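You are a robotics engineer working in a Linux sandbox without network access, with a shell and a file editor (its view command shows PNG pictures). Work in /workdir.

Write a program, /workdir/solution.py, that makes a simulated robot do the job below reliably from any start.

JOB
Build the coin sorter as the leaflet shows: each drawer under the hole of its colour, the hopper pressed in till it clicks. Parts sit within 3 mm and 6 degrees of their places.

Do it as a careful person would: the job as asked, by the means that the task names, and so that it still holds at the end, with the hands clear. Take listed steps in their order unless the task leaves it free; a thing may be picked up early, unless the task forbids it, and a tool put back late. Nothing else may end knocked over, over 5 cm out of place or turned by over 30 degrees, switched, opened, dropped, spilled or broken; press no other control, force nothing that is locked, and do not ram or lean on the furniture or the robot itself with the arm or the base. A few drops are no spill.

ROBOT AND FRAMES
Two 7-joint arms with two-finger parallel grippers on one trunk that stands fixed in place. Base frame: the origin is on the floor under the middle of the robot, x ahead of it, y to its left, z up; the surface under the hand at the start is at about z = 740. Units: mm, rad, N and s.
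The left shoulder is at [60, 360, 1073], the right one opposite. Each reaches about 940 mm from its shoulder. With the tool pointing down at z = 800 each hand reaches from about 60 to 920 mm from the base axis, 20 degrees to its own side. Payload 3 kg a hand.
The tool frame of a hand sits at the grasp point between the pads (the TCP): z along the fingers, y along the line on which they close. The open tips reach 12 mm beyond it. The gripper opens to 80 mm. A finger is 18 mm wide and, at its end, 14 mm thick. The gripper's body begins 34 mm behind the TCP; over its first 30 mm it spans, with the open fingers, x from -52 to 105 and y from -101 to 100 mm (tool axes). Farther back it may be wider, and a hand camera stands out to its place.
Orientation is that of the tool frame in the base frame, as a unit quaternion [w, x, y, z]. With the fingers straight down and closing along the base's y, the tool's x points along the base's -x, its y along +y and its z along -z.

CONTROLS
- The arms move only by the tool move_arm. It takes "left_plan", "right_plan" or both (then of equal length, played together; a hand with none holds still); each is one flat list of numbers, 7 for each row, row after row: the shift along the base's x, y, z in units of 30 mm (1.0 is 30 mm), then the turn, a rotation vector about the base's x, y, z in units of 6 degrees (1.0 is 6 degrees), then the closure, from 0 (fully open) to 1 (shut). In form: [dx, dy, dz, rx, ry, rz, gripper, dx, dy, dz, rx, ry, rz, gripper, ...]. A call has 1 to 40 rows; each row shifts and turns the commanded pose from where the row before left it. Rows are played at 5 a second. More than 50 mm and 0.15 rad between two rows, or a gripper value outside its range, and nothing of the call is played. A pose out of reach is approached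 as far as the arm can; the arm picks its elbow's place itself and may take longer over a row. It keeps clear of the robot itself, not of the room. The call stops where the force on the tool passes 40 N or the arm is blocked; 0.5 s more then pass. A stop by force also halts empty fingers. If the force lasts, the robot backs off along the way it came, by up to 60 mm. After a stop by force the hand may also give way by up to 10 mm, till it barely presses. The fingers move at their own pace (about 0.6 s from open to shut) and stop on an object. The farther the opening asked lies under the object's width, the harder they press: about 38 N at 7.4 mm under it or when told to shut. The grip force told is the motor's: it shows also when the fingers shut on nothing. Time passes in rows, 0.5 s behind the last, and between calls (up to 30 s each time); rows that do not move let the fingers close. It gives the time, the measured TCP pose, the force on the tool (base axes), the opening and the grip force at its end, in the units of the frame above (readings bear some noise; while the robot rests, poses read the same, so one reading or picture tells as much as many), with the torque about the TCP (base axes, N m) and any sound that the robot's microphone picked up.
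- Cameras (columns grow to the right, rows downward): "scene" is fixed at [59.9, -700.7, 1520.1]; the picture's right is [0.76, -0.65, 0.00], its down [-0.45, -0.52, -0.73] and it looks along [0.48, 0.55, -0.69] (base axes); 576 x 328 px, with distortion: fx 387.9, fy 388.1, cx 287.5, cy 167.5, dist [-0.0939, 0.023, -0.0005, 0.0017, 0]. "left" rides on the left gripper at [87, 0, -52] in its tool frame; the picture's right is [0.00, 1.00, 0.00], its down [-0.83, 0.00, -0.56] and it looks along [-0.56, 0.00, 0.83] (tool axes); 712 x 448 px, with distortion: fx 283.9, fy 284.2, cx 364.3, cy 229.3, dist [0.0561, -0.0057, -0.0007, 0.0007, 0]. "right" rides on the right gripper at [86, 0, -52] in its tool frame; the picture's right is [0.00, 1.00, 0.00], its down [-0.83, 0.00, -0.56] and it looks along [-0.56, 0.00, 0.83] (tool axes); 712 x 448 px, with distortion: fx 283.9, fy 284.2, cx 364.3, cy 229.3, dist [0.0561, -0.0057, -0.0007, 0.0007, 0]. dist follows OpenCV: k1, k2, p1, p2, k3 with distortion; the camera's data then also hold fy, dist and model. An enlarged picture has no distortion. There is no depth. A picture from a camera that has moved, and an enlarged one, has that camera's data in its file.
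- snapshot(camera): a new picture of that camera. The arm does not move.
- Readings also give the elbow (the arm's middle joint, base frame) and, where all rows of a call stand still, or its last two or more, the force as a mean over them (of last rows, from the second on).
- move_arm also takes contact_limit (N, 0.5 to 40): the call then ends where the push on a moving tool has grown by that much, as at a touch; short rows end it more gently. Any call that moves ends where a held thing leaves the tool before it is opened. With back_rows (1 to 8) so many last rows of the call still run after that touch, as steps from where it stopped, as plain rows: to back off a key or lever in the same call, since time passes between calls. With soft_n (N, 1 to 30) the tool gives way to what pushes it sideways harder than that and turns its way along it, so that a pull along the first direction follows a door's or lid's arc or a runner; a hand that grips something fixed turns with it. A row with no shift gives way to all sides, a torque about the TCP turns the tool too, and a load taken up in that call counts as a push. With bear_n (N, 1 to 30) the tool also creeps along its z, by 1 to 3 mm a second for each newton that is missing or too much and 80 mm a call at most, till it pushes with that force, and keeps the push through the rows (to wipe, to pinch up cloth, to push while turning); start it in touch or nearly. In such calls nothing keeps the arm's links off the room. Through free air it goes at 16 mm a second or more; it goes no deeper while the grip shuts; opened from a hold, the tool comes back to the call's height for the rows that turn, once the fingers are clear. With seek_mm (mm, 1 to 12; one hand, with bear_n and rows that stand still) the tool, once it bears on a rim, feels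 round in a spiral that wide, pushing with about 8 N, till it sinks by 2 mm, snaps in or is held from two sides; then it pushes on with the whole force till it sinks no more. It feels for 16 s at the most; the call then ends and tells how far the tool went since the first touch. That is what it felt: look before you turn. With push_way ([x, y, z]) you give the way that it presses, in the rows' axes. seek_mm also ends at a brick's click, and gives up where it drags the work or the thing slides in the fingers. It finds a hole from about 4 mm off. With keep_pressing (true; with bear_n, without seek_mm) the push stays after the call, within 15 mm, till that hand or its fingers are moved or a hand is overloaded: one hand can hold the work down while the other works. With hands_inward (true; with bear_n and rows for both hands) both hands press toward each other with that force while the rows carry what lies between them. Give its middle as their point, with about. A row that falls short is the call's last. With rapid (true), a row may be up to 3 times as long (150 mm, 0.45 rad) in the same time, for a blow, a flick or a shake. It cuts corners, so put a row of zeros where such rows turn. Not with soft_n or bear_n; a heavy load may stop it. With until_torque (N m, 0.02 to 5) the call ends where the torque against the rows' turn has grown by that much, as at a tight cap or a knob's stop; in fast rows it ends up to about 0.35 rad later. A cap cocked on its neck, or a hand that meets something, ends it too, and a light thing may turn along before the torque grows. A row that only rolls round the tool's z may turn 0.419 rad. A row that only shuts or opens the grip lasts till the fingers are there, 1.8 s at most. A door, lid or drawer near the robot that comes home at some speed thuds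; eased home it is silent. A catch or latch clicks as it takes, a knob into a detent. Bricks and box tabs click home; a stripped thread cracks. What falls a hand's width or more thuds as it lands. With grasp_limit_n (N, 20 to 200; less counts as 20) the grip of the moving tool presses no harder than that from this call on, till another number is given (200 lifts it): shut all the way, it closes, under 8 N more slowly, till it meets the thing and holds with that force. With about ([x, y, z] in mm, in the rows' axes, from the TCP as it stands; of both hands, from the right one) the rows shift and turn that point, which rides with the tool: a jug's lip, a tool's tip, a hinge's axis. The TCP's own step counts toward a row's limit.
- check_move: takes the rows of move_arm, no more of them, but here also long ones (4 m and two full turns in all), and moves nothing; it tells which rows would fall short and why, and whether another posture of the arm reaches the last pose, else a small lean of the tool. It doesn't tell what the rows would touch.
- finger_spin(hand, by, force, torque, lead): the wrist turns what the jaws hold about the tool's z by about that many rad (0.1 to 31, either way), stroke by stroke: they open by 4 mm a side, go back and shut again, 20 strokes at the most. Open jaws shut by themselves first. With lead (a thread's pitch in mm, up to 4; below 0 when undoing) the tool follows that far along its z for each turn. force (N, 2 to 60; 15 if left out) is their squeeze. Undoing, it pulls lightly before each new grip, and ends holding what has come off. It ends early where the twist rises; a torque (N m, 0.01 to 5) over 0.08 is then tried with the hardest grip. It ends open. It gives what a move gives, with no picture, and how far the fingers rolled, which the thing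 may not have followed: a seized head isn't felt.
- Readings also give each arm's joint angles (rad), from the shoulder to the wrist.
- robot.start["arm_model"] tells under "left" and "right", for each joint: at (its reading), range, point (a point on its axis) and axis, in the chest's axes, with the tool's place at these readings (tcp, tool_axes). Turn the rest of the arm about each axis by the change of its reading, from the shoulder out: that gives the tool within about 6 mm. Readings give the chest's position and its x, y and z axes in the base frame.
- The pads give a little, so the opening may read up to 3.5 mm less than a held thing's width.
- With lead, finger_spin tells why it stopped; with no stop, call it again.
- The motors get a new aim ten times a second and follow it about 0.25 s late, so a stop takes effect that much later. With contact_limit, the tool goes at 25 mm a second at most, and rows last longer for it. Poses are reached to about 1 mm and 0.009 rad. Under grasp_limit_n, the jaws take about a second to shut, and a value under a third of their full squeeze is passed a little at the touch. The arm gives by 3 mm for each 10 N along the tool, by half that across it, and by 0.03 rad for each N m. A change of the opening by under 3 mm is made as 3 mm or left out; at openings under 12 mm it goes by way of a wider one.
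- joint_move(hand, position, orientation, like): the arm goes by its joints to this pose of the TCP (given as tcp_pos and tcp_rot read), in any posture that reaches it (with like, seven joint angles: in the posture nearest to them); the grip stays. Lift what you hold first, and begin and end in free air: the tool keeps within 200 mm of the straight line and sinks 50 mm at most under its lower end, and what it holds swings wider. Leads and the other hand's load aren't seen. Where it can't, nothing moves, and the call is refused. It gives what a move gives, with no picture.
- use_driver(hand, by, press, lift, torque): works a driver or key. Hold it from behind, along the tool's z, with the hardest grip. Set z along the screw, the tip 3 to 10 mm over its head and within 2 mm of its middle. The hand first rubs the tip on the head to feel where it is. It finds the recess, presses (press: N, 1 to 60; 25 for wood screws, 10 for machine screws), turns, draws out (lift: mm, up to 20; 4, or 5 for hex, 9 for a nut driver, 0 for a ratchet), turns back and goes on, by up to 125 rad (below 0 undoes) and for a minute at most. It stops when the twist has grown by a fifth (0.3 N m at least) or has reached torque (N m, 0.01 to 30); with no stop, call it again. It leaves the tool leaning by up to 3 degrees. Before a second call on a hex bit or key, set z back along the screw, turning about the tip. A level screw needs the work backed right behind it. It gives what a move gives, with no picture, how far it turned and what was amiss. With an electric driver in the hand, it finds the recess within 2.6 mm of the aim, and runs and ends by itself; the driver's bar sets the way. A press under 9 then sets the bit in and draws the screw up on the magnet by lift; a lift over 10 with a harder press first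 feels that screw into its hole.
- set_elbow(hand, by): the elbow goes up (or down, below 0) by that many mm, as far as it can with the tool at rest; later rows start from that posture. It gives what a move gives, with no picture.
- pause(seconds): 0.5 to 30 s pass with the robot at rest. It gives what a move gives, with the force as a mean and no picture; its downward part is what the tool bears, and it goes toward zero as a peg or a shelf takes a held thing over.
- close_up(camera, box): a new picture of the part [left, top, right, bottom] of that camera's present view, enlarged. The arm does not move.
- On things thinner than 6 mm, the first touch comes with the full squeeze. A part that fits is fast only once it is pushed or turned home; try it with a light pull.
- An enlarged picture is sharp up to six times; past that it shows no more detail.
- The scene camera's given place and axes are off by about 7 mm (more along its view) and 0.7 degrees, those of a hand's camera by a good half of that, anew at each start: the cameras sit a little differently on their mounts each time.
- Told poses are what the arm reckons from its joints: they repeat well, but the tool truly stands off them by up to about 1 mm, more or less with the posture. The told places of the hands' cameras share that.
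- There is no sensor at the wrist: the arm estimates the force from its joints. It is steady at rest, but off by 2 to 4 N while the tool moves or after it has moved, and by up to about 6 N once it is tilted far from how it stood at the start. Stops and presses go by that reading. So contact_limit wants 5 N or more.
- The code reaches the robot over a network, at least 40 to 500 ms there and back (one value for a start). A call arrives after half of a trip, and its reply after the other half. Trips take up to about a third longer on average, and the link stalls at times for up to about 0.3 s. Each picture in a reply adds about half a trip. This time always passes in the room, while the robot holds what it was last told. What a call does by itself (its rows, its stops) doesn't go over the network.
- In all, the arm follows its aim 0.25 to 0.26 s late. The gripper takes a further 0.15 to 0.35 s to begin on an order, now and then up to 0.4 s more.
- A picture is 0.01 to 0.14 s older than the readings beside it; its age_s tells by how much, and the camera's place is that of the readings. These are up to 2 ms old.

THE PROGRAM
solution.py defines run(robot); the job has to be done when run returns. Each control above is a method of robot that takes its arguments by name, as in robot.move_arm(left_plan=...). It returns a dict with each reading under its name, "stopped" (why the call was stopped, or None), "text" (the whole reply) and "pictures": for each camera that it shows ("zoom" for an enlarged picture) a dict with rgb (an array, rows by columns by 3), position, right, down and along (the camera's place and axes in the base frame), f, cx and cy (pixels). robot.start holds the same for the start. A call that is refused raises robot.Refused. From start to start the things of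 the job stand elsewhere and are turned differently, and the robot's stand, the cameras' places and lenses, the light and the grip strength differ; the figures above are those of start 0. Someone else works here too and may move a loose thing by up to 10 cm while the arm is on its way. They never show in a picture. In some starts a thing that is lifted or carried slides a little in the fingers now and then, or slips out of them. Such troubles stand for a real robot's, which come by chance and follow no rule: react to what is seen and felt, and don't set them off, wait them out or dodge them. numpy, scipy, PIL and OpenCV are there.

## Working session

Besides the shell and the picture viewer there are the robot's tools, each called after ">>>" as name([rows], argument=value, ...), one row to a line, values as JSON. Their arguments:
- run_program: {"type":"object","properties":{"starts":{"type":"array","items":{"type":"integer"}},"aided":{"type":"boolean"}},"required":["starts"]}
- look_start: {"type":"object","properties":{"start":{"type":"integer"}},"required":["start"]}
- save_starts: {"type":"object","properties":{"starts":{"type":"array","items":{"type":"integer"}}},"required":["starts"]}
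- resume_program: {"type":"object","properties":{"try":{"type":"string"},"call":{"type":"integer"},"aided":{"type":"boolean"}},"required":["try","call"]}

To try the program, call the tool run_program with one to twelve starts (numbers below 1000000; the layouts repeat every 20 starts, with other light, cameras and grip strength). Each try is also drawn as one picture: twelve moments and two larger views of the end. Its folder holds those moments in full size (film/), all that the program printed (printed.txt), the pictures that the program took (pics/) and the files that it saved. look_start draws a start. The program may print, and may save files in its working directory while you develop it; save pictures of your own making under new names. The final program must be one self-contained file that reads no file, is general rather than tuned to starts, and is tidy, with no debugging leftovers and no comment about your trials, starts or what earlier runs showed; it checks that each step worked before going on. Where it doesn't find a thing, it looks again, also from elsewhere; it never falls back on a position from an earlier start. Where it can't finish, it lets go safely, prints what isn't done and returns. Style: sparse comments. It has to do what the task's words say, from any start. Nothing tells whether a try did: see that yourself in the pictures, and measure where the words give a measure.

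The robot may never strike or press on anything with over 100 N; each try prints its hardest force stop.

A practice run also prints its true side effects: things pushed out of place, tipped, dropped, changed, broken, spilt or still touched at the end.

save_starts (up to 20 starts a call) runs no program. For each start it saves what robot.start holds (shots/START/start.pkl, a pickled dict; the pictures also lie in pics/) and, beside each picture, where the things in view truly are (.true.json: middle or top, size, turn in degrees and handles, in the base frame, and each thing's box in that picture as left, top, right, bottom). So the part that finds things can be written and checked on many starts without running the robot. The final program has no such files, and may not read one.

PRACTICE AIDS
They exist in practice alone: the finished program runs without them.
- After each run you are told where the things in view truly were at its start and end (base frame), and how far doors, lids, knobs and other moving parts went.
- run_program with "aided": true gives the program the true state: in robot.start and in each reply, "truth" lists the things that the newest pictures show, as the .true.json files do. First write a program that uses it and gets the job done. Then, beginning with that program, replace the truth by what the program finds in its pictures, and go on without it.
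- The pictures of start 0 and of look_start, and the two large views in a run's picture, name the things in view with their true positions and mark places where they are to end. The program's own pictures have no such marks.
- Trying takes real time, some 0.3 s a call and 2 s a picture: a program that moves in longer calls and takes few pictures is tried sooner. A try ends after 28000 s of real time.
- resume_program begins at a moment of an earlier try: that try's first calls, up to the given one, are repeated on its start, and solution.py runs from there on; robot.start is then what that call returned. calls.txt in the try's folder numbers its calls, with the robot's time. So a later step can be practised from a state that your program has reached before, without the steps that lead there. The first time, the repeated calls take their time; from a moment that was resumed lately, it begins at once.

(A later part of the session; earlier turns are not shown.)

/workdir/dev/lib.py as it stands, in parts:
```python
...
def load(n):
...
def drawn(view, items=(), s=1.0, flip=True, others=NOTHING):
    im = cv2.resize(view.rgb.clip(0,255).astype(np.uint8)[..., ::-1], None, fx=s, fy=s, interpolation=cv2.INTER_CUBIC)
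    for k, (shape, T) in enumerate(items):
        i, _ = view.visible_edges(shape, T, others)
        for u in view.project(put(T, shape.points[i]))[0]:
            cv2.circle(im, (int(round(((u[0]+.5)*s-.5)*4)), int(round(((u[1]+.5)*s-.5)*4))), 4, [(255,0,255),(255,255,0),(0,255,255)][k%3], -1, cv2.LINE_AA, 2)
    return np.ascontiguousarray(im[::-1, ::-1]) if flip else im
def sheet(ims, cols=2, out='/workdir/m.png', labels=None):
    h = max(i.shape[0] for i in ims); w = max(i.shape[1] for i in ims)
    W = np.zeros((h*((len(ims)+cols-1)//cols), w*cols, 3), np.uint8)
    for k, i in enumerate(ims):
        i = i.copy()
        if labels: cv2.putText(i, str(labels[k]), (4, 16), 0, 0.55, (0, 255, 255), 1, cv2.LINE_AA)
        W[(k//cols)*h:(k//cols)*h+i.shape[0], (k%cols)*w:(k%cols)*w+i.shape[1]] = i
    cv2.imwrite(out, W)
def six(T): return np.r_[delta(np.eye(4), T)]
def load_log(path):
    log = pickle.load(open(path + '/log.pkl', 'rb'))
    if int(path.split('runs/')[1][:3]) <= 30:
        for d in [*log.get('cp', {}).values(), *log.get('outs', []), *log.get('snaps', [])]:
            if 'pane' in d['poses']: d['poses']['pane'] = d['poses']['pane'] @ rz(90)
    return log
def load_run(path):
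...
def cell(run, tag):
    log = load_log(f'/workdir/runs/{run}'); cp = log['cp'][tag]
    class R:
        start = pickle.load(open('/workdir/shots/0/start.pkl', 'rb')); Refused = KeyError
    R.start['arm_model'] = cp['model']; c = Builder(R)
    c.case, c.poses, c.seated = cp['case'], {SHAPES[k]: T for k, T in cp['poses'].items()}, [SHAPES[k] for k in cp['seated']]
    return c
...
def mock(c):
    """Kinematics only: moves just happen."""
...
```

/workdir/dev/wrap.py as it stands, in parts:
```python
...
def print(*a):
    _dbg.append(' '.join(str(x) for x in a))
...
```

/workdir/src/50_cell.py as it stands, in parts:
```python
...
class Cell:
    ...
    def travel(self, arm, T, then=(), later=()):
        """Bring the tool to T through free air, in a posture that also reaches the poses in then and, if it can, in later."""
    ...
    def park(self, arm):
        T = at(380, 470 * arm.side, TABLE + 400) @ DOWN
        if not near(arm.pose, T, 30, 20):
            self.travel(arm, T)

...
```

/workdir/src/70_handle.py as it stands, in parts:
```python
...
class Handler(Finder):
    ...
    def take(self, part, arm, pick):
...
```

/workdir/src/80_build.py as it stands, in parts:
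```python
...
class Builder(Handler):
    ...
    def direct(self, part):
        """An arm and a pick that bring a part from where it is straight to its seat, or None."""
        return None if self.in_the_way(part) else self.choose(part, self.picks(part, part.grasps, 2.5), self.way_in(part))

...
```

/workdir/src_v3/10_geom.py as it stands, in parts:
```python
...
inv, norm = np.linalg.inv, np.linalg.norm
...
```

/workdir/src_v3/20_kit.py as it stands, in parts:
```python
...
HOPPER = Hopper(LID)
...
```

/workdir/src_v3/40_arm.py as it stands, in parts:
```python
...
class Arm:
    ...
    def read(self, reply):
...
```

```bash
cd /workdir; ./ev 035_start140 5000 | grep -v -E "INSPECT .* True|'snap'" | grep -E -A2 "INJECTED|FAILED" | grep -v -e '^--' -e 'LEFT' -e 'MISHAP.*slipped' | cut -c1-110; echo; ./evs 035 60 | awk '/== 035_start142/{f=1} /== 035_start145/{f=0} f' | cut -c1-120
```

```text
t329 INJECTED drop ramp [-177 253 49.]
 mo ramp [-176.,253.,-5.],[-0.01,0,1.] 0.97 v [45,46,47]
t540 INJECTED drop red drawer [-136 -2 37.]
 mo red drawer [-135.,-3.,6.],[-0.01,0,1.] 0.88 v [70,71,72]
t700 INJECTED drop yellow drawer [-114 193 56.]
 mo yellow drawer [-106.,214.,12.],[-0.01,0.21,0.98] 0.66 v [88,89,90]
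t847 INJECTED drop green drawer [-72 60 41.]
 mo green drawer [-73.,59.,10.],[-0.23,0,0.97] 0.94 v [104,105,106]
t1062 INJECTED drop hopper [-150 60 78.]
 mo hopper [-110.,60.,11.],[0.,0.,1.] 0.99 v [127,128,129]

== 035_start142
t223 INJECTED drop ramp [-84 300 49]
t226 MISHAP the ramp slipped out of the hand v 38
 mo ramp [-76,303,1],[0.27,0.12,0.96] 0.96 v39
t256 grip ramp left True 2.2 [-52 -17 17 0 0 0]   
t317 grip pane right True 2.5 [0 0 -11 0 0 0]   
t394 grip yellow drawer left True 7.4 [-42 0 23 -53 0 172]   
t398 INJECTED drop yellow drawer [-70 0 43]
t401 MISHAP the yellow drawer slipped out of the hand v 63
 mo yellow drawer [-72,-0,10],[-0.24,-0.01,0.97] 0.91 v64
t438 grip yellow drawer right True 53.0 [-15 0 21 0 0 0]   
t451 LAID [-65 240 -10 0 0 0]
t475 grip yellow drawer left True 7.4 [-42 0 23 -53 0 172]   
t533 grip red drawer right True 7.4 [-42 0 23 -53 0 172]   
t536 INJECTED drop red drawer [-109 -59 62]
t508 MISHAP the red drawer slipped out of the hand v 82
 mo red drawer [-108,-59,6],[0,-0.01,1] 0.9 v83
t575 grip red drawer right True 7.4 [-42 0 23 -53 0 172]   
t625 grip green drawer right True 7.4 [-42 0 23 -53 0 172]   
t628 INJECTED drop green drawer [-244 -127 56]
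t630 ! right None {'heard': 'thud,thud'} [0.3 1.3 -1.6] [432.2 -194.6 820.8]
t605 MISHAP the green drawer slipped out of the hand v 95
 mo green drawer None 0.0 v96
 mo green drawer None 0.0 v111
 mo green drawer None 0.0 v114
 mo green drawer None 0.0 v117
 mo green drawer None 0.0 v120
 mo green drawer None 0.0 v123
 mo green drawer None 0.0 v126
t776 MISHAP the green drawer is not in sight v 128
 mo green drawer None 0.0 v129
 mo green drawer None 0.0 v144
 mo green drawer None 0.0 v147
 mo green drawer None 0.0 v150
 mo green drawer None 0.0 v153
 mo green drawer None 0.0 v156
 mo green drawer None 0.0 v159
t927 MISHAP the green drawer is not in sight v 161
 mo green drawer None 0.0 v162
 mo green drawer None 0.0 v177
 mo green drawer None 0.0 v180
 mo green drawer None 0.0 v183
 mo green drawer [10,28,66],[0.71,-0.67,0.22] 0.34 v186
 mo green drawer None 0.0 v189
 mo green drawer None 0.0 v192
 mo green drawer None 0.0 v195
t1090 MISHAP the green drawer is not in sight v 197
 mo green drawer None 0.0 v198
 mo green drawer None 0.0 v213
 mo green drawer None 0.0 v216
 mo green drawer None 0.0 v219
 mo green drawer None 0.0 v222
 mo green drawer None 0.0 v225
 mo green drawer None 0.0 v228
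t1238 MISHAP the green drawer is not in sight v 230
 mo green drawer None 0.0 v231
 mo green drawer None 0.0 v246
 mo green drawer None 0.0 v249
 mo green drawer None 0.0 v252
 mo green drawer None 0.0 v255
 mo green drawer None 0.0 v258
t3588 DONE ['green drawer','hopper']
```

```bash
cd /workdir && F='mo .* None|INSPECT .* True|snap'; ./ev 035_start142 5000 | grep -v -E "$F" | awk '/FAILED green/{f=1} f' | cut -c1-120 | head -24;  echo ===; ./ev 035_start145 5000 | grep -v -E "$F" | awk '/INJECTED|MISHAP/{f=1} f' | cut -c1-120 | head -40
```

```text
t1569 FAILED green drawer the green drawer is not in sight
t1600 grip lid right True 5.9 [2 -4 27 0 0 -90.] [0 0 50.] [0 0 50.] 
t1623 INJECTED drop lid [11 8 114.]
t1626 ! right stopped in row 3 right hand F [0 1 0.5] [660.2 -51.1 895.8]
t1628 ! right stopped in row 2 right hand F [0.2 1.2 0.4] [660.7 -51.1 895.8]
t1628 SLID lid [-0.2 3.5 0.1] 1.0 v 310
t1662 grip hopper right True 52.7 [0 0 26 0 0 -90.] [0 0 50.] [0 0 50.] 
t1676 INJECTED drop hopper [-35 60 147.]
t1677 ! right None {'heard': 'thud'} [-1.7 0.8 -0.6] [612.9 11.4 909.5]
t1639 MISHAP the hopper slipped out of the hand v 317
 mo hopper [-121.,62.,-4.],[-0.01,0.01,-1.] 0.89 v [318,319,320]
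 mo hopper [-121.,61.,-3.],[-0.01,0,-1.] 0.89 v [321,322,323]
t1731 ! left stopped in row 1 left hand: the force on the tool passed its limit at 40 N the readings are from after the 
t1734 grip hopper left False 46.8 [0 0 -4 0 -180 -0.] [0 0 50.] [0 0 50.] 
 mo hopper [-121.,61.,-4.],[-0.02,0,-1.] 0.85 v [326,327,328]
t1768 ! left stopped in row 2 left hand: the force on the tool passed its limit at 40 N the readings are from after the 
t1770 grip hopper left False 46.8 [0 0 -4 0 -180 -0.] [0 0 50.] [0 0 50.] 
 mo hopper [-121.,60.,-3.],[-0.02,-0.01,-1.] 0.85 v [331,332,333]
t1802 grip hopper left False 46.8 [0 0 -4 0 -180 -0.] [0 0 50.] [0 0 50.] 
 mo hopper [-122.,60.,-4.],[-0.02,0,-1.] 0.87 v [336,337,338]
t1828 ! left stopped in row 2 left hand: the force on the tool passed its limit at 40 N the readings are from after the 
t1831 grip hopper left False 47.1 [0 0 -4 0 -180 -0.] [0 0 50.] [0 0 50.] 
 mo hopper [-121.,60.,-4.],[-0.02,0,-1.] 0.84 v [341,342,343]
t1862 grip hopper left False 47.1 [0 0 -4 0 -180 -0.] [0 0 50.] [0 0 50.] 
===
t281 INJECTED drop ramp [-93 0 122.]
t282 ! left None {'heard': 'thud'} [0 -0.7 -1.1] [436.2 -48.7 903.5]
t284 MISHAP the ramp slipped out of the hand v 40
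 mo ramp [-44.,2.,1.],[0.35,-0.02,-0.94] 0.95 v [41,42,43]
t323 ! right stopped in row 11 right hand F [-1.3 -1 1.8] [503.9 -100.3 781.9]
t324 ! right stopped in row 3 right hand F [-1.2 -0.4 1.8] [503.8 -100.3 781.8]
RAKED ramp
 mo ramp [-66.,-42.,2.],[0.31,-0.01,-0.95] 0.78 v [44,45,46]
t368 grip ramp right True 37.2 [-36 0 -7 0 -180 -0.] [0 0 50.] [0 0 50.] snug
t400 grip ramp left True 2.1 [-10 -17 18 0 -8 0.] [-3 80 5.] 
t408 HANDOVER from right True
t478 grip pane right True 2.6 [0 0 -11 0 0 0.] [0 0 50.] [0 0 50.] 
t481 ! left stopped in row 1 right hand: the held thing left the tool; the commanded pose is now the measured one [0.2 0
t485 MISHAP the pane slipped out of the hand v 59
 mo pane [113.,-267.,-12.],[-0.99,0.03,0.11] 0.69 v [60,61,62]
 mo pane [115.,-267.,-12.],[-0.99,0.03,0.12] 0.79 v [63,64,65]
t494 MISHAP the pane cannot be got at v 65
 mo pane [115.,-267.,-12.],[-0.99,0.03,0.11] 0.9 v [66,67,68]
t494 MISHAP the pane cannot be got at v 68
 mo pane [115.,-267.,-12.],[-0.99,0.03,0.12] 0.9 v [69,70,71]
t494 MISHAP the pane cannot be got at v 71
 mo pane [115.,-267.,-12.],[-0.99,0.03,0.12] 0.91 v [72,73,74]
t494 MISHAP the pane cannot be got at v 74
 mo pane [115.,-267.,-12.],[-0.99,0.03,0.12] 0.9 v [75,76,77]
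t494 MISHAP the pane cannot be got at v 77
 mo pane [115.,-267.,-12.],[-0.99,0.03,0.12] 0.89 v [78,79,80]
t494 MISHAP the pane cannot be got at v 80
t494 FAILED pane the pane cannot be got at
t684 grip red drawer right True 7.2 [-42 0 23 -53 0 172.] [0 0 50.] [0 0 50.] 
t688 INJECTED drop red drawer [-113 -59 64.]
t494 MISHAP the red drawer slipped out of the hand v 85
 mo red drawer [-112.,-59.,6.],[-0.01,0,1.] 0.91 v [86,87,88]
t731 grip red drawer right True 52.9 [-15 0 21 0 0 0.] [0 0 50.] [0 0 50.] 
t745 LAID [-137 -240 -10 0 0 45.]
t770 grip red drawer right True 7.2 [-42 0 23 -53 0 172.] [0 0 50.] [0 0 50.] 
t845 grip yellow drawer left True 52.9 [-15 0 21 0 0 0.] [0 0 50.] [0 0 50.] 
t850 INJECTED drop yellow drawer [-150 116 57.]
t854 MISHAP the yellow drawer slipped out of the hand v 104
 mo yellow drawer [-151.,115.,6.],[-0.01,0,1.] 0.94 v [105,106,107]
t892 grip yellow drawer left True 7.2 [-42 0 23 -53 0 172.] [0 0 50.] [0 0 50.] 
```

```bash
cd /workdir && F='mo .* None|INSPECT .* True|snap'; ./ev 035_start146 5000 | grep -v -E "$F" | awk '/INJECTED|MISHAP/{f=1} f' | cut -c1-130 | head -75
```

```text
t324 INJECTED drop ramp [-153 0 70.]
t299 MISHAP the ramp slipped out of the hand v 44
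 mo ramp [-153.,7.,24.],[0.,-0.,1.] 0.95 v [45,46,47]
t364 grip ramp right True 2.0 [-15 -17 18 0 -8 0.] [0 0 50.] [0 0 50.] 
t431 grip pane right True 2.6 [0 0 -11 0 0 0.] [0 0 50.] [0 0 50.] 
t522 grip yellow drawer left True 7.3 [-42 0 23 -53 0 172.] [0 0 50.] [0 0 50.] 
t542 INJECTED drop yellow drawer [-6 -1 17.]
t546 ! left stopped in row 7 left hand F [0.6 0.1 0.5] [716.1 -99.4 780.9]
t598 grip green drawer right True 7.3 [-42 0 23 -53 0 172.] [0 0 50.] [0 0 50.] 
t604 INJECTED drop green drawer [-87 59 52.]
t566 MISHAP the green drawer slipped out of the hand v 77
 mo green drawer [-88.,58.,9.],[-0.14,0,0.99] 0.92 v [78,79,80]
t651 grip green drawer left True 52.8 [-15 0 21 47 0 -174.] [0 0 50.] [0 0 50.] 
t665 LAID [-89 240 -10 0 0 0.]
t694 grip green drawer left True 7.3 [-42 0 23 -53 0 172.] [0 0 50.] [0 0 50.] 
t764 grip red drawer right True 7.3 [-42 0 23 -53 0 172.] [0 0 50.] [0 0 50.] 
t782 INJECTED drop red drawer [-18 -58 17.]
t789 ! right stopped in row 12 right hand F [-2.5 0.1 1.3] [716.6 -156.4 780.4]
t836 grip lid right True 5.6 [2 -4 27 0 0 -90.] [0 0 50.] [0 0 50.] 
t840 INJECTED drop lid [-23 -290 51.]
t804 MISHAP the lid slipped out of the hand v 104
 mo lid [-24.,-290.,3.],[-0.01,0,1.] 0.96 v [105,106,107]
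t886 grip lid right True 5.6 [2 -4 27 0 0 -90.] [0 0 50.] [0 0 50.] 
t953 grip hopper right True 51.5 [0 0 26 0 0 -90.] [0 0 50.] [0 0 50.] 
t969 INJECTED drop hopper [-7 60 146.]
t975 ! right stopped in row 8 right hand F [-1.2 0.3 -0.5] [766.4 -37.8 907.8]
t926 MISHAP the hopper cannot be made out in the hand v 120
t989 ! right stopped in row 3 right hand: the force on the tool passed its limit at 42 N the readings are from after the [-0.4 -0.
t1002 ! right stopped in row 9 right hand F [-1.1 1.1 -0.2] [609.8 -266.1 782.8]
t1004 ! right stopped in row 3 right hand F [-0.6 0.3 0.] [609.8 -266.2 782.9]
t1007 LAID [-137 -168 -10 0 0 0.]
t1038 grip hopper right True 51.5 [0 0 26 0 0 -90.] [0 0 50.] [0 0 50.] 
t926 MISHAP the case is not where it was v 129
t1074 LAID [-65 -168 -10 0 0 -0.]
t1095 ! right stopped in row 10 right hand F [-0.3 0.7 3.7] [654.2 -268.6 786.8]
t1096 ! right stopped in row 4 right hand F [1.4 0.1 4.] [653.5 -268.5 786.3]
t1098 grip hopper right False 73.6 [0 0 26 0 0 -90.] [0 0 50.] [0 0 50.] 
t1122 ! right stopped in row 10 right hand F [-1.5 1.6 0.4] [653.6 -269.8 787.]
t1124 ! right stopped in row 3 right hand F [-0.9 0.8 2.] [654 -268.8 787.]
t1126 grip hopper right False 73.6 [0 0 26 0 0 -90.] [0 0 50.] [0 0 50.] 
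t1147 ! right stopped in row 10 right hand F [0.7 1.7 2.] [653.8 -268.4 788.3]
t1148 ! right stopped in row 5 right hand F [-1.1 2.3 3.1] [653.6 -268.6 787.9]
t1150 grip hopper right False 73.6 [0 0 26 0 0 -90.] [0 0 50.] [0 0 50.] 
t1171 ! right stopped in row 10 right hand F [-1.1 0.3 0.7] [654.3 -268.4 788.6]
t1173 ! right stopped in row 4 right hand F [0.7 0.3 2.2] [653.4 -268.5 787.7]
t1174 grip hopper right False 73.6 [0 0 26 0 0 -90.] [0 0 50.] [0 0 50.] 
t1194 ! right stopped in row 10 right hand F [-1.2 0.1 1.4] [654.5 -268.5 786.7]
t1196 ! right stopped in row 4 right hand F [-0.6 1 3.3] [654.2 -268.3 786.4]
t1198 grip hopper right False 73.6 [0 0 26 0 0 -90.] [0 0 50.] [0 0 50.] 
t1218 ! right stopped in row 9 right hand F [-1.1 0.7 3.2] [654.6 -267.9 787.]
t1219 ! right stopped in row 5 right hand F [-2.1 -0.4 3.5] [654.3 -268 786.5]
t1221 grip hopper right False 73.6 [0 0 26 0 0 -90.] [0 0 50.] [0 0 50.] 
t1241 ! right stopped in row 9 right hand F [-1 -0.2 -0.2] [653.5 -269 787.]
t1243 ! right stopped in row 4 right hand F [-0.1 0.4 0.9] [654.4 -268.8 787.]
t1245 grip hopper right False 73.6 [0 0 26 0 0 -90.] [0 0 50.] [0 0 50.] 
t1269 ! right stopped in row 10 right hand F [-1.4 0.3 2.7] [653.3 -268.8 786.6]
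t1270 ! right stopped in row 4 right hand F [-1.6 0.8 3.3] [653 -268.8 786.3]
t1272 grip hopper right False 73.6 [0 0 26 0 0 -90.] [0 0 50.] [0 0 50.] 
t1291 ! right stopped in row 10 right hand F [0.4 1.5 1.] [653.7 -268.1 788.1]
t1293 ! right stopped in row 4 right hand F [-1 1.3 2.] [653.7 -268.4 788.]
t1295 grip hopper right False 73.6 [0 0 26 0 0 -90.] [0 0 50.] [0 0 50.] 
t1316 ! right stopped in row 10 right hand F [-0.2 -0.4 1.6] [654 -269.4 787.9]
t1317 ! right stopped in row 4 right hand F [0.3 0.2 2.8] [653.5 -268.5 787.8]
t1319 grip hopper right False 73.6 [0 0 26 0 0 -90.] [0 0 50.] [0 0 50.] 
t926 MISHAP the hopper could not be taken v 170
t1339 ! right stopped in row 9 right hand F [-1.3 1.2 2.4] [654 -267.5 788.]
t1340 ! right stopped in row 4 right hand F [-1.6 1.7 3.] [654.3 -267.9 787.6]
t1342 grip hopper right False 73.6 [0 0 26 0 0 -90.] [0 0 50.] [0 0 50.] 
t1363 ! right stopped in row 9 right hand F [-0.6 0.6 1.8] [653.4 -268 788.7]
t1364 ! right stopped in row 4 right hand F [-1.9 0.1 1.3] [653.7 -267.2 788.1]
t1366 grip hopper right False 73.6 [0 0 26 0 0 -90.] [0 0 50.] [0 0 50.] 
t1387 ! right stopped in row 10 right hand F [-0.6 1.5 1.1] [653.9 -267.8 787.9]
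t1389 ! right stopped in row 4 right hand F [-1.4 1.3 2.9] [653.7 -268 787.4]
t1390 grip hopper right False 73.6 [0 0 26 0 0 -90.] [0 0 50.] [0 0 50.] 
t1414 ! right stopped in row 10 right hand F [-0.4 0.3 0.9] [654.9 -267.7 788.4]
```

```bash
cd /workdir && python3 - <<'EOF'
import glob,re
for f in sorted(glob.glob('runs/0[2-3]*/dbg.txt')):
    L=open(f).read().split('\n'); last=None; inj=False
    for i,l in enumerate(L):
        m=re.match(r't(\d+) grip (.*?) (left|right) True',l)
        if m: last=(int(m[1]),m[2],m[3]); inj=False; li=i
        if 'INJECTED' in l: inj=True
        if ('held thing left' in l or 'slipped out' in l) and last and not inj:
            print(f.split('/')[1], last, re.sub(r'\s+',' ',l)[:40], '|', re.sub(r'\s+',' ',l)[-24:], sum('gauge' in x for x in L[li:i])); last=None
EOF
python3 - <<'EOF'
import json,glob
for n in range(20):
    T={}
    for f in glob.glob(f'/workdir/shots/{n}/pics/*.true.json'):
        for t in json.load(open(f))['things']: T[t['name']]=t
    if n==0: print(T.keys()); print(T.get('sorter leaflet'))
    if 'sorter leaflet' in T and 'sorter case' in T:
        l=T['sorter leaflet']; c=T['sorter case']
        print(n, [round(a-b) for a,b in zip(l['middle'],c['middle'])], l.get('size'), l.get('turn'), c['middle'])
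EOF
```

```text
025_start5 (239, 'ramp', 'left') t240 ! left stopped in row 3 (left hand) | 0.1] [349.1 103.3 786.1] 0
025_start6 (178, 'short divider', 'left') t197 ! left stopped in row 5 (left hand) | 9] [ 732.2 -128.6 951. ] 0
028_start43 (315, 'short divider', 'left') t330 ! left stopped (left hand): the hel | 3] [ 681.9 -79.8 1000. ] 0
028_start52 (187, 'tall divider', 'right') t230 ! right stopped in row 1 (right han | 3.3] [539.5 -68.4 883.8] 2
031_start27 (368, 'red drawer', 'right') t370 ! right stopped in row 1 (right han | 6] [ 552.2 -149.7 820.8] 0
031_start27 (705, 'hopper', 'right') t710 ! right stopped in row 7 (right han | .4] [ 698.2 -164. 946.6] 0
034_start134 (262, 'ramp', 'left') t268 ! left stopped in row 3 (left hand) | -0.7] [610.7 168. 876.3] 0
034_start134 (461, 'red drawer', 'right') t462 ! right stopped in row 3 (right han | 1.3] [529.5 -72.7 790.5] 0
035_start140 (272, 'ramp', 'left') t282 ! left stopped in row 4 (left hand) | 0.7] [428.6 143.8 786.8] 1
035_start140 (587, 'red drawer', 'right') t509 MISHAP the red drawer slipped out o | ped out of the hand v 74 0
035_start145 (478, 'pane', 'right') t481 ! left stopped in row 1 (right hand |  ] [ 379.4 460.6 1138.2] 0
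035_start145 (892, 'yellow drawer', 'left') t896 ! left stopped in row 2 (left hand) | -1.3] [367.5 42.6 845.5] 0
035_start145 (1049, 'green drawer', 'right') t1053 ! right stopped in row 4 (right ha | 2] [ 375.6 -114.5 822.3] 0
dict_keys(['tall divider', 'short divider', 'coin ramp', 'front pane', 'yellow coin drawer', 'red coin drawer', 'green coin drawer', 'sorter lid', 'coin hopper', 'sorter case', 'sorter kit board', 'sorter leaflet'])
{'name': 'sorter leaflet', 'centre': [834.0, -233.0, 873.0], 'size': [420.0, 193.0, 265.0], 'yaw': -90.0, 'tilt': 0, 'foot_top_z': [740.0, 1005.0], 'box': [18, 291, 325, 470]}Traceback (most recent call last):
  File "<stdin>", line 9, in <module>
KeyError: 'middle'
```

View /workdir/runs/035_start145/film.png

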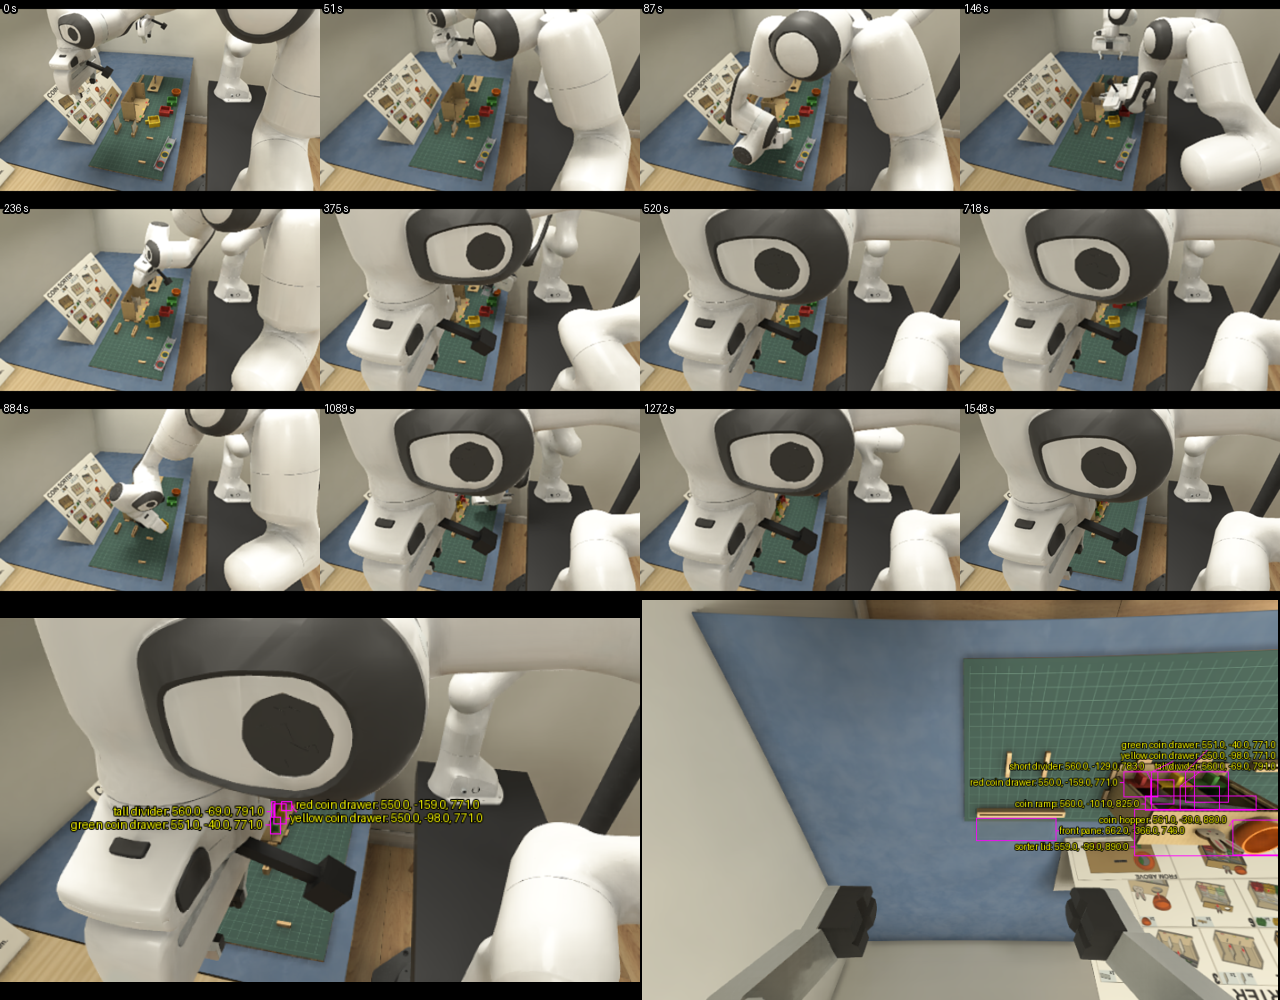

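```bash
cd /workdir && python3 - <<'EOF'
import json,glob
for n in range(20):
    T={}
    for f in glob.glob(f'/workdir/shots/{n}/pics/*.true.json'):
        for t in json.load(open(f))['things']: T[t['name']]=t
    if 'sorter leaflet' in T and 'sorter case' in T:
        l=T['sorter leaflet']; c=T['sorter case']
        print(n, [round(a-b) for a,b in zip(l['centre'],c['centre'])][:2], l['size'], l['yaw'], c['centre'][:2], [k for k in T if not any(w in k for w in ('sorter','coin','divider','pane'))])
    else: print(n, 'no leaflet', T.get('sorter case',{}).get('centre'))
EOF
./ev 035_start145 5000 | grep -v -E 'mo .* None|INSPECT .* True|snap' | awk '/t892/{f=1} f' | cut -c1-100 | grep -v grip | head -30
```

```text
0 [237, -84] [420.0, 193.0, 265.0] -90.0 [597.0, -149.0] []
1 no leaflet [747.0, -49.0, 806.0]
2 no leaflet [647.0, -49.0, 806.0]
3 no leaflet [697.0, -49.0, 806.0]
4 no leaflet [647.0, -99.0, 806.0]
5 [231, 66] [420.0, 193.0, 265.0] -87.0 [547.0, -99.0] []
6 no leaflet [747.0, -99.0, 806.0]
7 no leaflet [747.0, -149.0, 806.0]
8 [260, 77] [420.0, 193.0, 265.0] -92.0 [647.0, 1.0] []
9 [280, -18] [420.0, 193.0, 265.0] -81.0 [547.0, -49.0] []
10 no leaflet [697.0, -49.0, 806.0]
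11 no leaflet [647.0, 1.0, 806.0]
12 [257, -109] [420.0, 193.0, 265.0] -92.0 [547.0, -99.0] []
13 no leaflet [647.0, -149.0, 806.0]
14 [258, 44] [420.0, 193.0, 265.0] -83.0 [647.0, -49.0] []
15 no leaflet [647.0, -149.0, 806.0]
16 no leaflet [597.0, -149.0, 806.0]
17 no leaflet [747.0, -99.0, 806.0]
18 [246, 125] [420.0, 193.0, 265.0] -90.0 [597.0, 1.0] []
19 no leaflet [697.0, 1.0, 806.0]
t896 ! left stopped in row 2 left hand: the held thing left the tool; the commanded pose is now the 
t896 MISHAP the yellow drawer slipped out of the hand v 109
 mo yellow drawer [-167.,157.,6.],[-0.01,0,1.] 0.94 v [110,111,112]
t948 LAID [-161 240 -10 0 0 -0.]
t982 SLID yellow drawer [0.4 -0.1 -2.7] 0.99 v 121
t1053 ! right stopped in row 4 right hand: the held thing left the tool; the commanded pose is now t
t1018 MISHAP the green drawer slipped out of the hand v 129
 mo green drawer [-168.,-62.,5.],[-0.01,0,1.] 0.91 v [130,131,132]
t1092 INJECTED drop green drawer [-159 -47 57.]
t1018 MISHAP the green drawer slipped out of the hand v 134
 mo green drawer [-159.,-47.,5.],[-0.,0.,1.] 0.9 v [135,136,137]
t1238 MISHAP the right arm has no clear way v 154
t1238 MISHAP the right arm has no clear way v 157
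t1238 MISHAP the right arm has no clear way v 160
t1238 MISHAP the right arm has no clear way v 163
t1238 MISHAP the right arm has no clear way v 166
t1238 MISHAP the right arm has no clear way v 169
t1548 DONE ['pane']
```

```bash
cd /workdir && cat > /tmp/t.py <<'EOF'
exec(open('/workdir/dev/lib.py').read())
import traceback
run='035_start145'
log=load_log('/workdir/runs/'+run)
print(log['cp'].keys())
c=mock(cell(run,'lid'))
for a in (c.left,c.right): c.park(a)
for k in range(149,158): print(k, log['views'][k]['arm'], six(inv(c.case)@log['views'][k]['tool']).round(0))
for k in (151,152,153,154):
    v=log['views'][k]; arm=c.left if v['arm']=='left' else c.right
    c.travel(arm, v['tool'])
print(c.right.joints)
plan=c.direct(HOPPER); print(plan[0].name, six(inv(c.case)@plan[1].pose))
try: c.take(HOPPER,*plan); print('ok', c.trail)
except Trouble: traceback.print_exc()
EOF
python3 /tmp/t.py; grep -n -A8 "t1238" runs/035_start145/dbg.txt | cut -c1-250 | head -30
```

```text
dict_keys(['prepared', 'short divider', 'tall divider', 'ramp', 'red drawer', 'yellow drawer', 'green drawer', 'lid', 'hopper'])
149 right [ 13.  -4. 149. 127. 127.   0.]
150 right [  13.   -4.  134. -128. -127.    0.]
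151 right [-82. -33. 193. -32. 163.   4.]
152 right [-160. -175.  172.   -0. -151.    0.]
153 right [-160. -175.  172.   -0. -151.    0.]
154 right [-189. -133.  150. -127. -127.   -0.]
155 right [-160. -175.  173.   -0. -151.    0.]
156 right [-160. -175.  173.   -0. -151.    0.]
157 right [-189. -133.  150.  127.  127.   -1.]
[-0.33 -0.52  0.89  2.92  0.66  0.68  1.51]
right [-189.31 -174.63  -11.54    0.29    0.15   -2.08]
ok ['~', '~', '-189,-174,10', '-189,-174,38']
165:t1238 MISHAP the right arm has no clear way v 154
166-located hopper [-188.9 -174.8  -11.1    0.    -0.1    0.5] 1.0 v 157
167-REFUSED right [ 357.8 -233.   908.2] [ 357.89 -274.64  823.12] [-0.33 -0.51  0.88  2.92  0.64  0.68  1.53] [ 1.56 -0.95 -1.69  2.86 -1.49  0.94 -3.51] it found no way there; nothing moved
168-REFUSED right [ 391.3 -277.4 1015.6] [ 357.89 -274.64  823.12] [ 0.61 -0.73 -0.39  2.89 -0.42  0.81 -0.99] [ 1.56 -0.95 -1.69  2.86 -1.49  0.94 -3.51] it found no way there; nothing moved
169-REFUSED right [ 396.6 -291.   955.9] [ 357.89 -274.64  823.12] [ 1.06 -0.82 -1.01  2.88 -0.93  0.85 -2.27] [ 1.56 -0.95 -1.69  2.86 -1.49  0.94 -3.51] it found no way there; nothing moved
170-REFUSED right [ 358.4 -233.2  907.7] [ 357.89 -274.64  848.12] [ 1.47 -0.87 -1.26  2.86 -1.06  0.99 -3.57] [ 1.48 -0.96 -1.56  2.88 -1.39  0.98 -3.56] it found no way there; nothing moved
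171-REFUSED right [ 361.6 -256.1  878.7] [ 357.89 -274.64  848.12] [ 1.47 -0.87 -1.4   2.87 -1.2   0.95 -3.57] [ 1.48 -0.96 -1.56  2.88 -1.39  0.98 -3.56] it found no way there; nothing moved
172-REFUSED right [ 361.6 -256.1  878.7] [ 360.49 -266.05  864.04] [ 1.47 -0.87 -1.4   2.87 -1.2   0.95 -3.57] [ 1.47 -0.92 -1.48  2.88 -1.3   0.97 -3.56] it found no way there; nothing moved
173-REFUSED right [ 357.4 -232.4  908.7] [ 357.89 -274.64  873.12] [ 1.49 -0.9  -1.28  2.85 -1.09  1.02 -3.56] [ 1.41 -0.97 -1.44  2.89 -1.28  1.02 -3.61] it found no way there; nothing moved
--
179:t1238 MISHAP the right arm has no clear way v 157
180-located hopper [-188.9 -175.   -11.3   -0.1   -0.1   -0.9] 1.0 v 160
181-REFUSED right [ 358.1 -233.3  908.1] [ 357.89 -274.82  822.94] [-0.32 -0.51  0.88  2.92  0.64  0.68  1.53] [ 1.56 -0.94 -1.69  2.86 -1.48  0.93 -3.49] it found no way there; nothing moved
182-REFUSED right [ 392.5 -276.4 1013.9] [ 357.89 -274.82  822.94] [ 0.61 -0.72 -0.39  2.89 -0.41  0.8  -0.98] [ 1.56 -0.94 -1.69  2.86 -1.48  0.93 -3.49] it found no way there; nothing moved
183-REFUSED right [ 397.3 -289.6  954.3] [ 357.89 -274.82  822.94] [ 1.11 -0.85 -1.06  2.87 -0.98  0.89 -2.22] [ 1.56 -0.94 -1.69  2.86 -1.48  0.93 -3.49] it found no way there; nothing moved
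184-REFUSED right [ 358.4 -233.7  907.9] [ 357.89 -274.82  847.94] [ 1.5  -0.94 -1.3   2.85 -1.11  1.05 -3.54] [ 1.48 -0.94 -1.56  2.88 -1.38  0.97 -3.54] it found no way there; nothing moved
185-REFUSED right [ 358.4 -233.7  907.9] [ 361.04 -255.24  877.52] [ 1.5  -0.94 -1.3   2.85 -1.11  1.05 -3.54] [ 1.49 -0.94 -1.43  2.87 -1.25  1.01 -3.54] it found no way there; nothing moved
186-REFUSED right [ 360.1 -244.7  892.6] [ 361.04 -255.24  877.52] [ 1.51 -1.02 -1.39  2.85 -1.22  1.1  -3.52] [ 1.49 -0.94 -1.43  2.87 -1.25  1.01 -3.54] it found no way there; nothing moved
187-REFUSED right [ 358.5 -233.6  908.1] [ 357.89 -274.82  872.94] [ 1.52 -1.02 -1.32  2.85 -1.17  1.12 -3.5 ] [ 1.4  -0.95 -1.44  2.89 -1.28  1.01 -3.58] it found no way there; nothing moved
--
193:t1238 MISHAP the right arm has no clear way v 160
194-located hopper [-188.9 -175.   -11.3   -0.    -0.    -0.8] 1.0 v 163
195-REFUSED right [ 358.1 -232.8  908. ] [ 357.94 -274.76  822.93] [-0.32 -0.51  0.88  2.92  0.65  0.67  1.52] [ 1.56 -0.94 -1.69  2.86 -1.48  0.94 -3.49] it found no way there; nothing moved
196-REFUSED right [ 391.4 -275.7 1014. ] [ 357.94 -274.76  822.93] [ 0.6  -0.72 -0.39  2.89 -0.4   0.8  -0.99] [ 1.56 -0.94 -1.69  2.86 -1.48  0.94 -3.49] it found no way there; nothing moved
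197-REFUSED right [ 396.7 -289.5  955.1] [ 357.94 -274.76  822.93] [ 1.06 -0.81 -1.01  2.88 -0.92  0.84 -2.26] [ 1.56 -0.94 -1.69  2.86 -1.48  0.94 -3.49] it found no way there; nothing moved
198-REFUSED right [ 358.1 -233.9  908. ] [ 357.94 -274.76  847.93] [ 1.46 -0.87 -1.26  2.87 -1.07  0.98 -3.57] [ 1.48 -0.95 -1.56  2.88 -1.38  0.97 -3.54] it found no way there; nothing moved
199-REFUSED right [ 358.1 -233.9  908. ] [ 360.98 -255.66  879.05] [ 1.46 -0.87 -1.26  2.87 -1.07  0.98 -3.57] [ 1.47 -0.91 -1.41  2.87 -1.23  0.98 -3.55] it found no way there; nothing moved
200-REFUSED right [ 359.8 -245.4  894. ] [ 360.98 -255.66  879.05] [ 1.45 -0.85 -1.32  2.88 -1.12  0.94 -3.58] [ 1.47 -0.91 -1.41  2.87 -1.23  0.98 -3.55] it found no way there; nothing moved
201-REFUSED right [ 358.7 -231.7  907.8] [ 357.94 -274.76  872.93] [ 1.46 -0.87 -1.26  2.87 -1.07  0.97 -3.57] [ 1.41 -0.95 -1.44  2.89 -1.28  1.01 -3.59] it found no way there; nothing moved
--
```

```bash
cd /workdir && cat > /tmp/t.py <<'EOF'
exec(open('/workdir/dev/lib.py').read())
ims=[]
for run,ks in (('035_start145',(1,60)),('034_start127',(1,)),('034_start138',(1,))):
    log,V=load_run('/workdir/runs/'+run)
    for k in ks: ims.append(drawn(V[k],[],0.8)); print(run,k,V[k].f,V[k].size)
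sheet(ims,2)
EOF
python3 /tmp/t.py
```

```text
035_start145 1 293.7 [712 449]
035_start145 60 333.5 [712 449]
034_start127 1 293.7 [712 449]
034_start138 1 293.7 [712 449]
```

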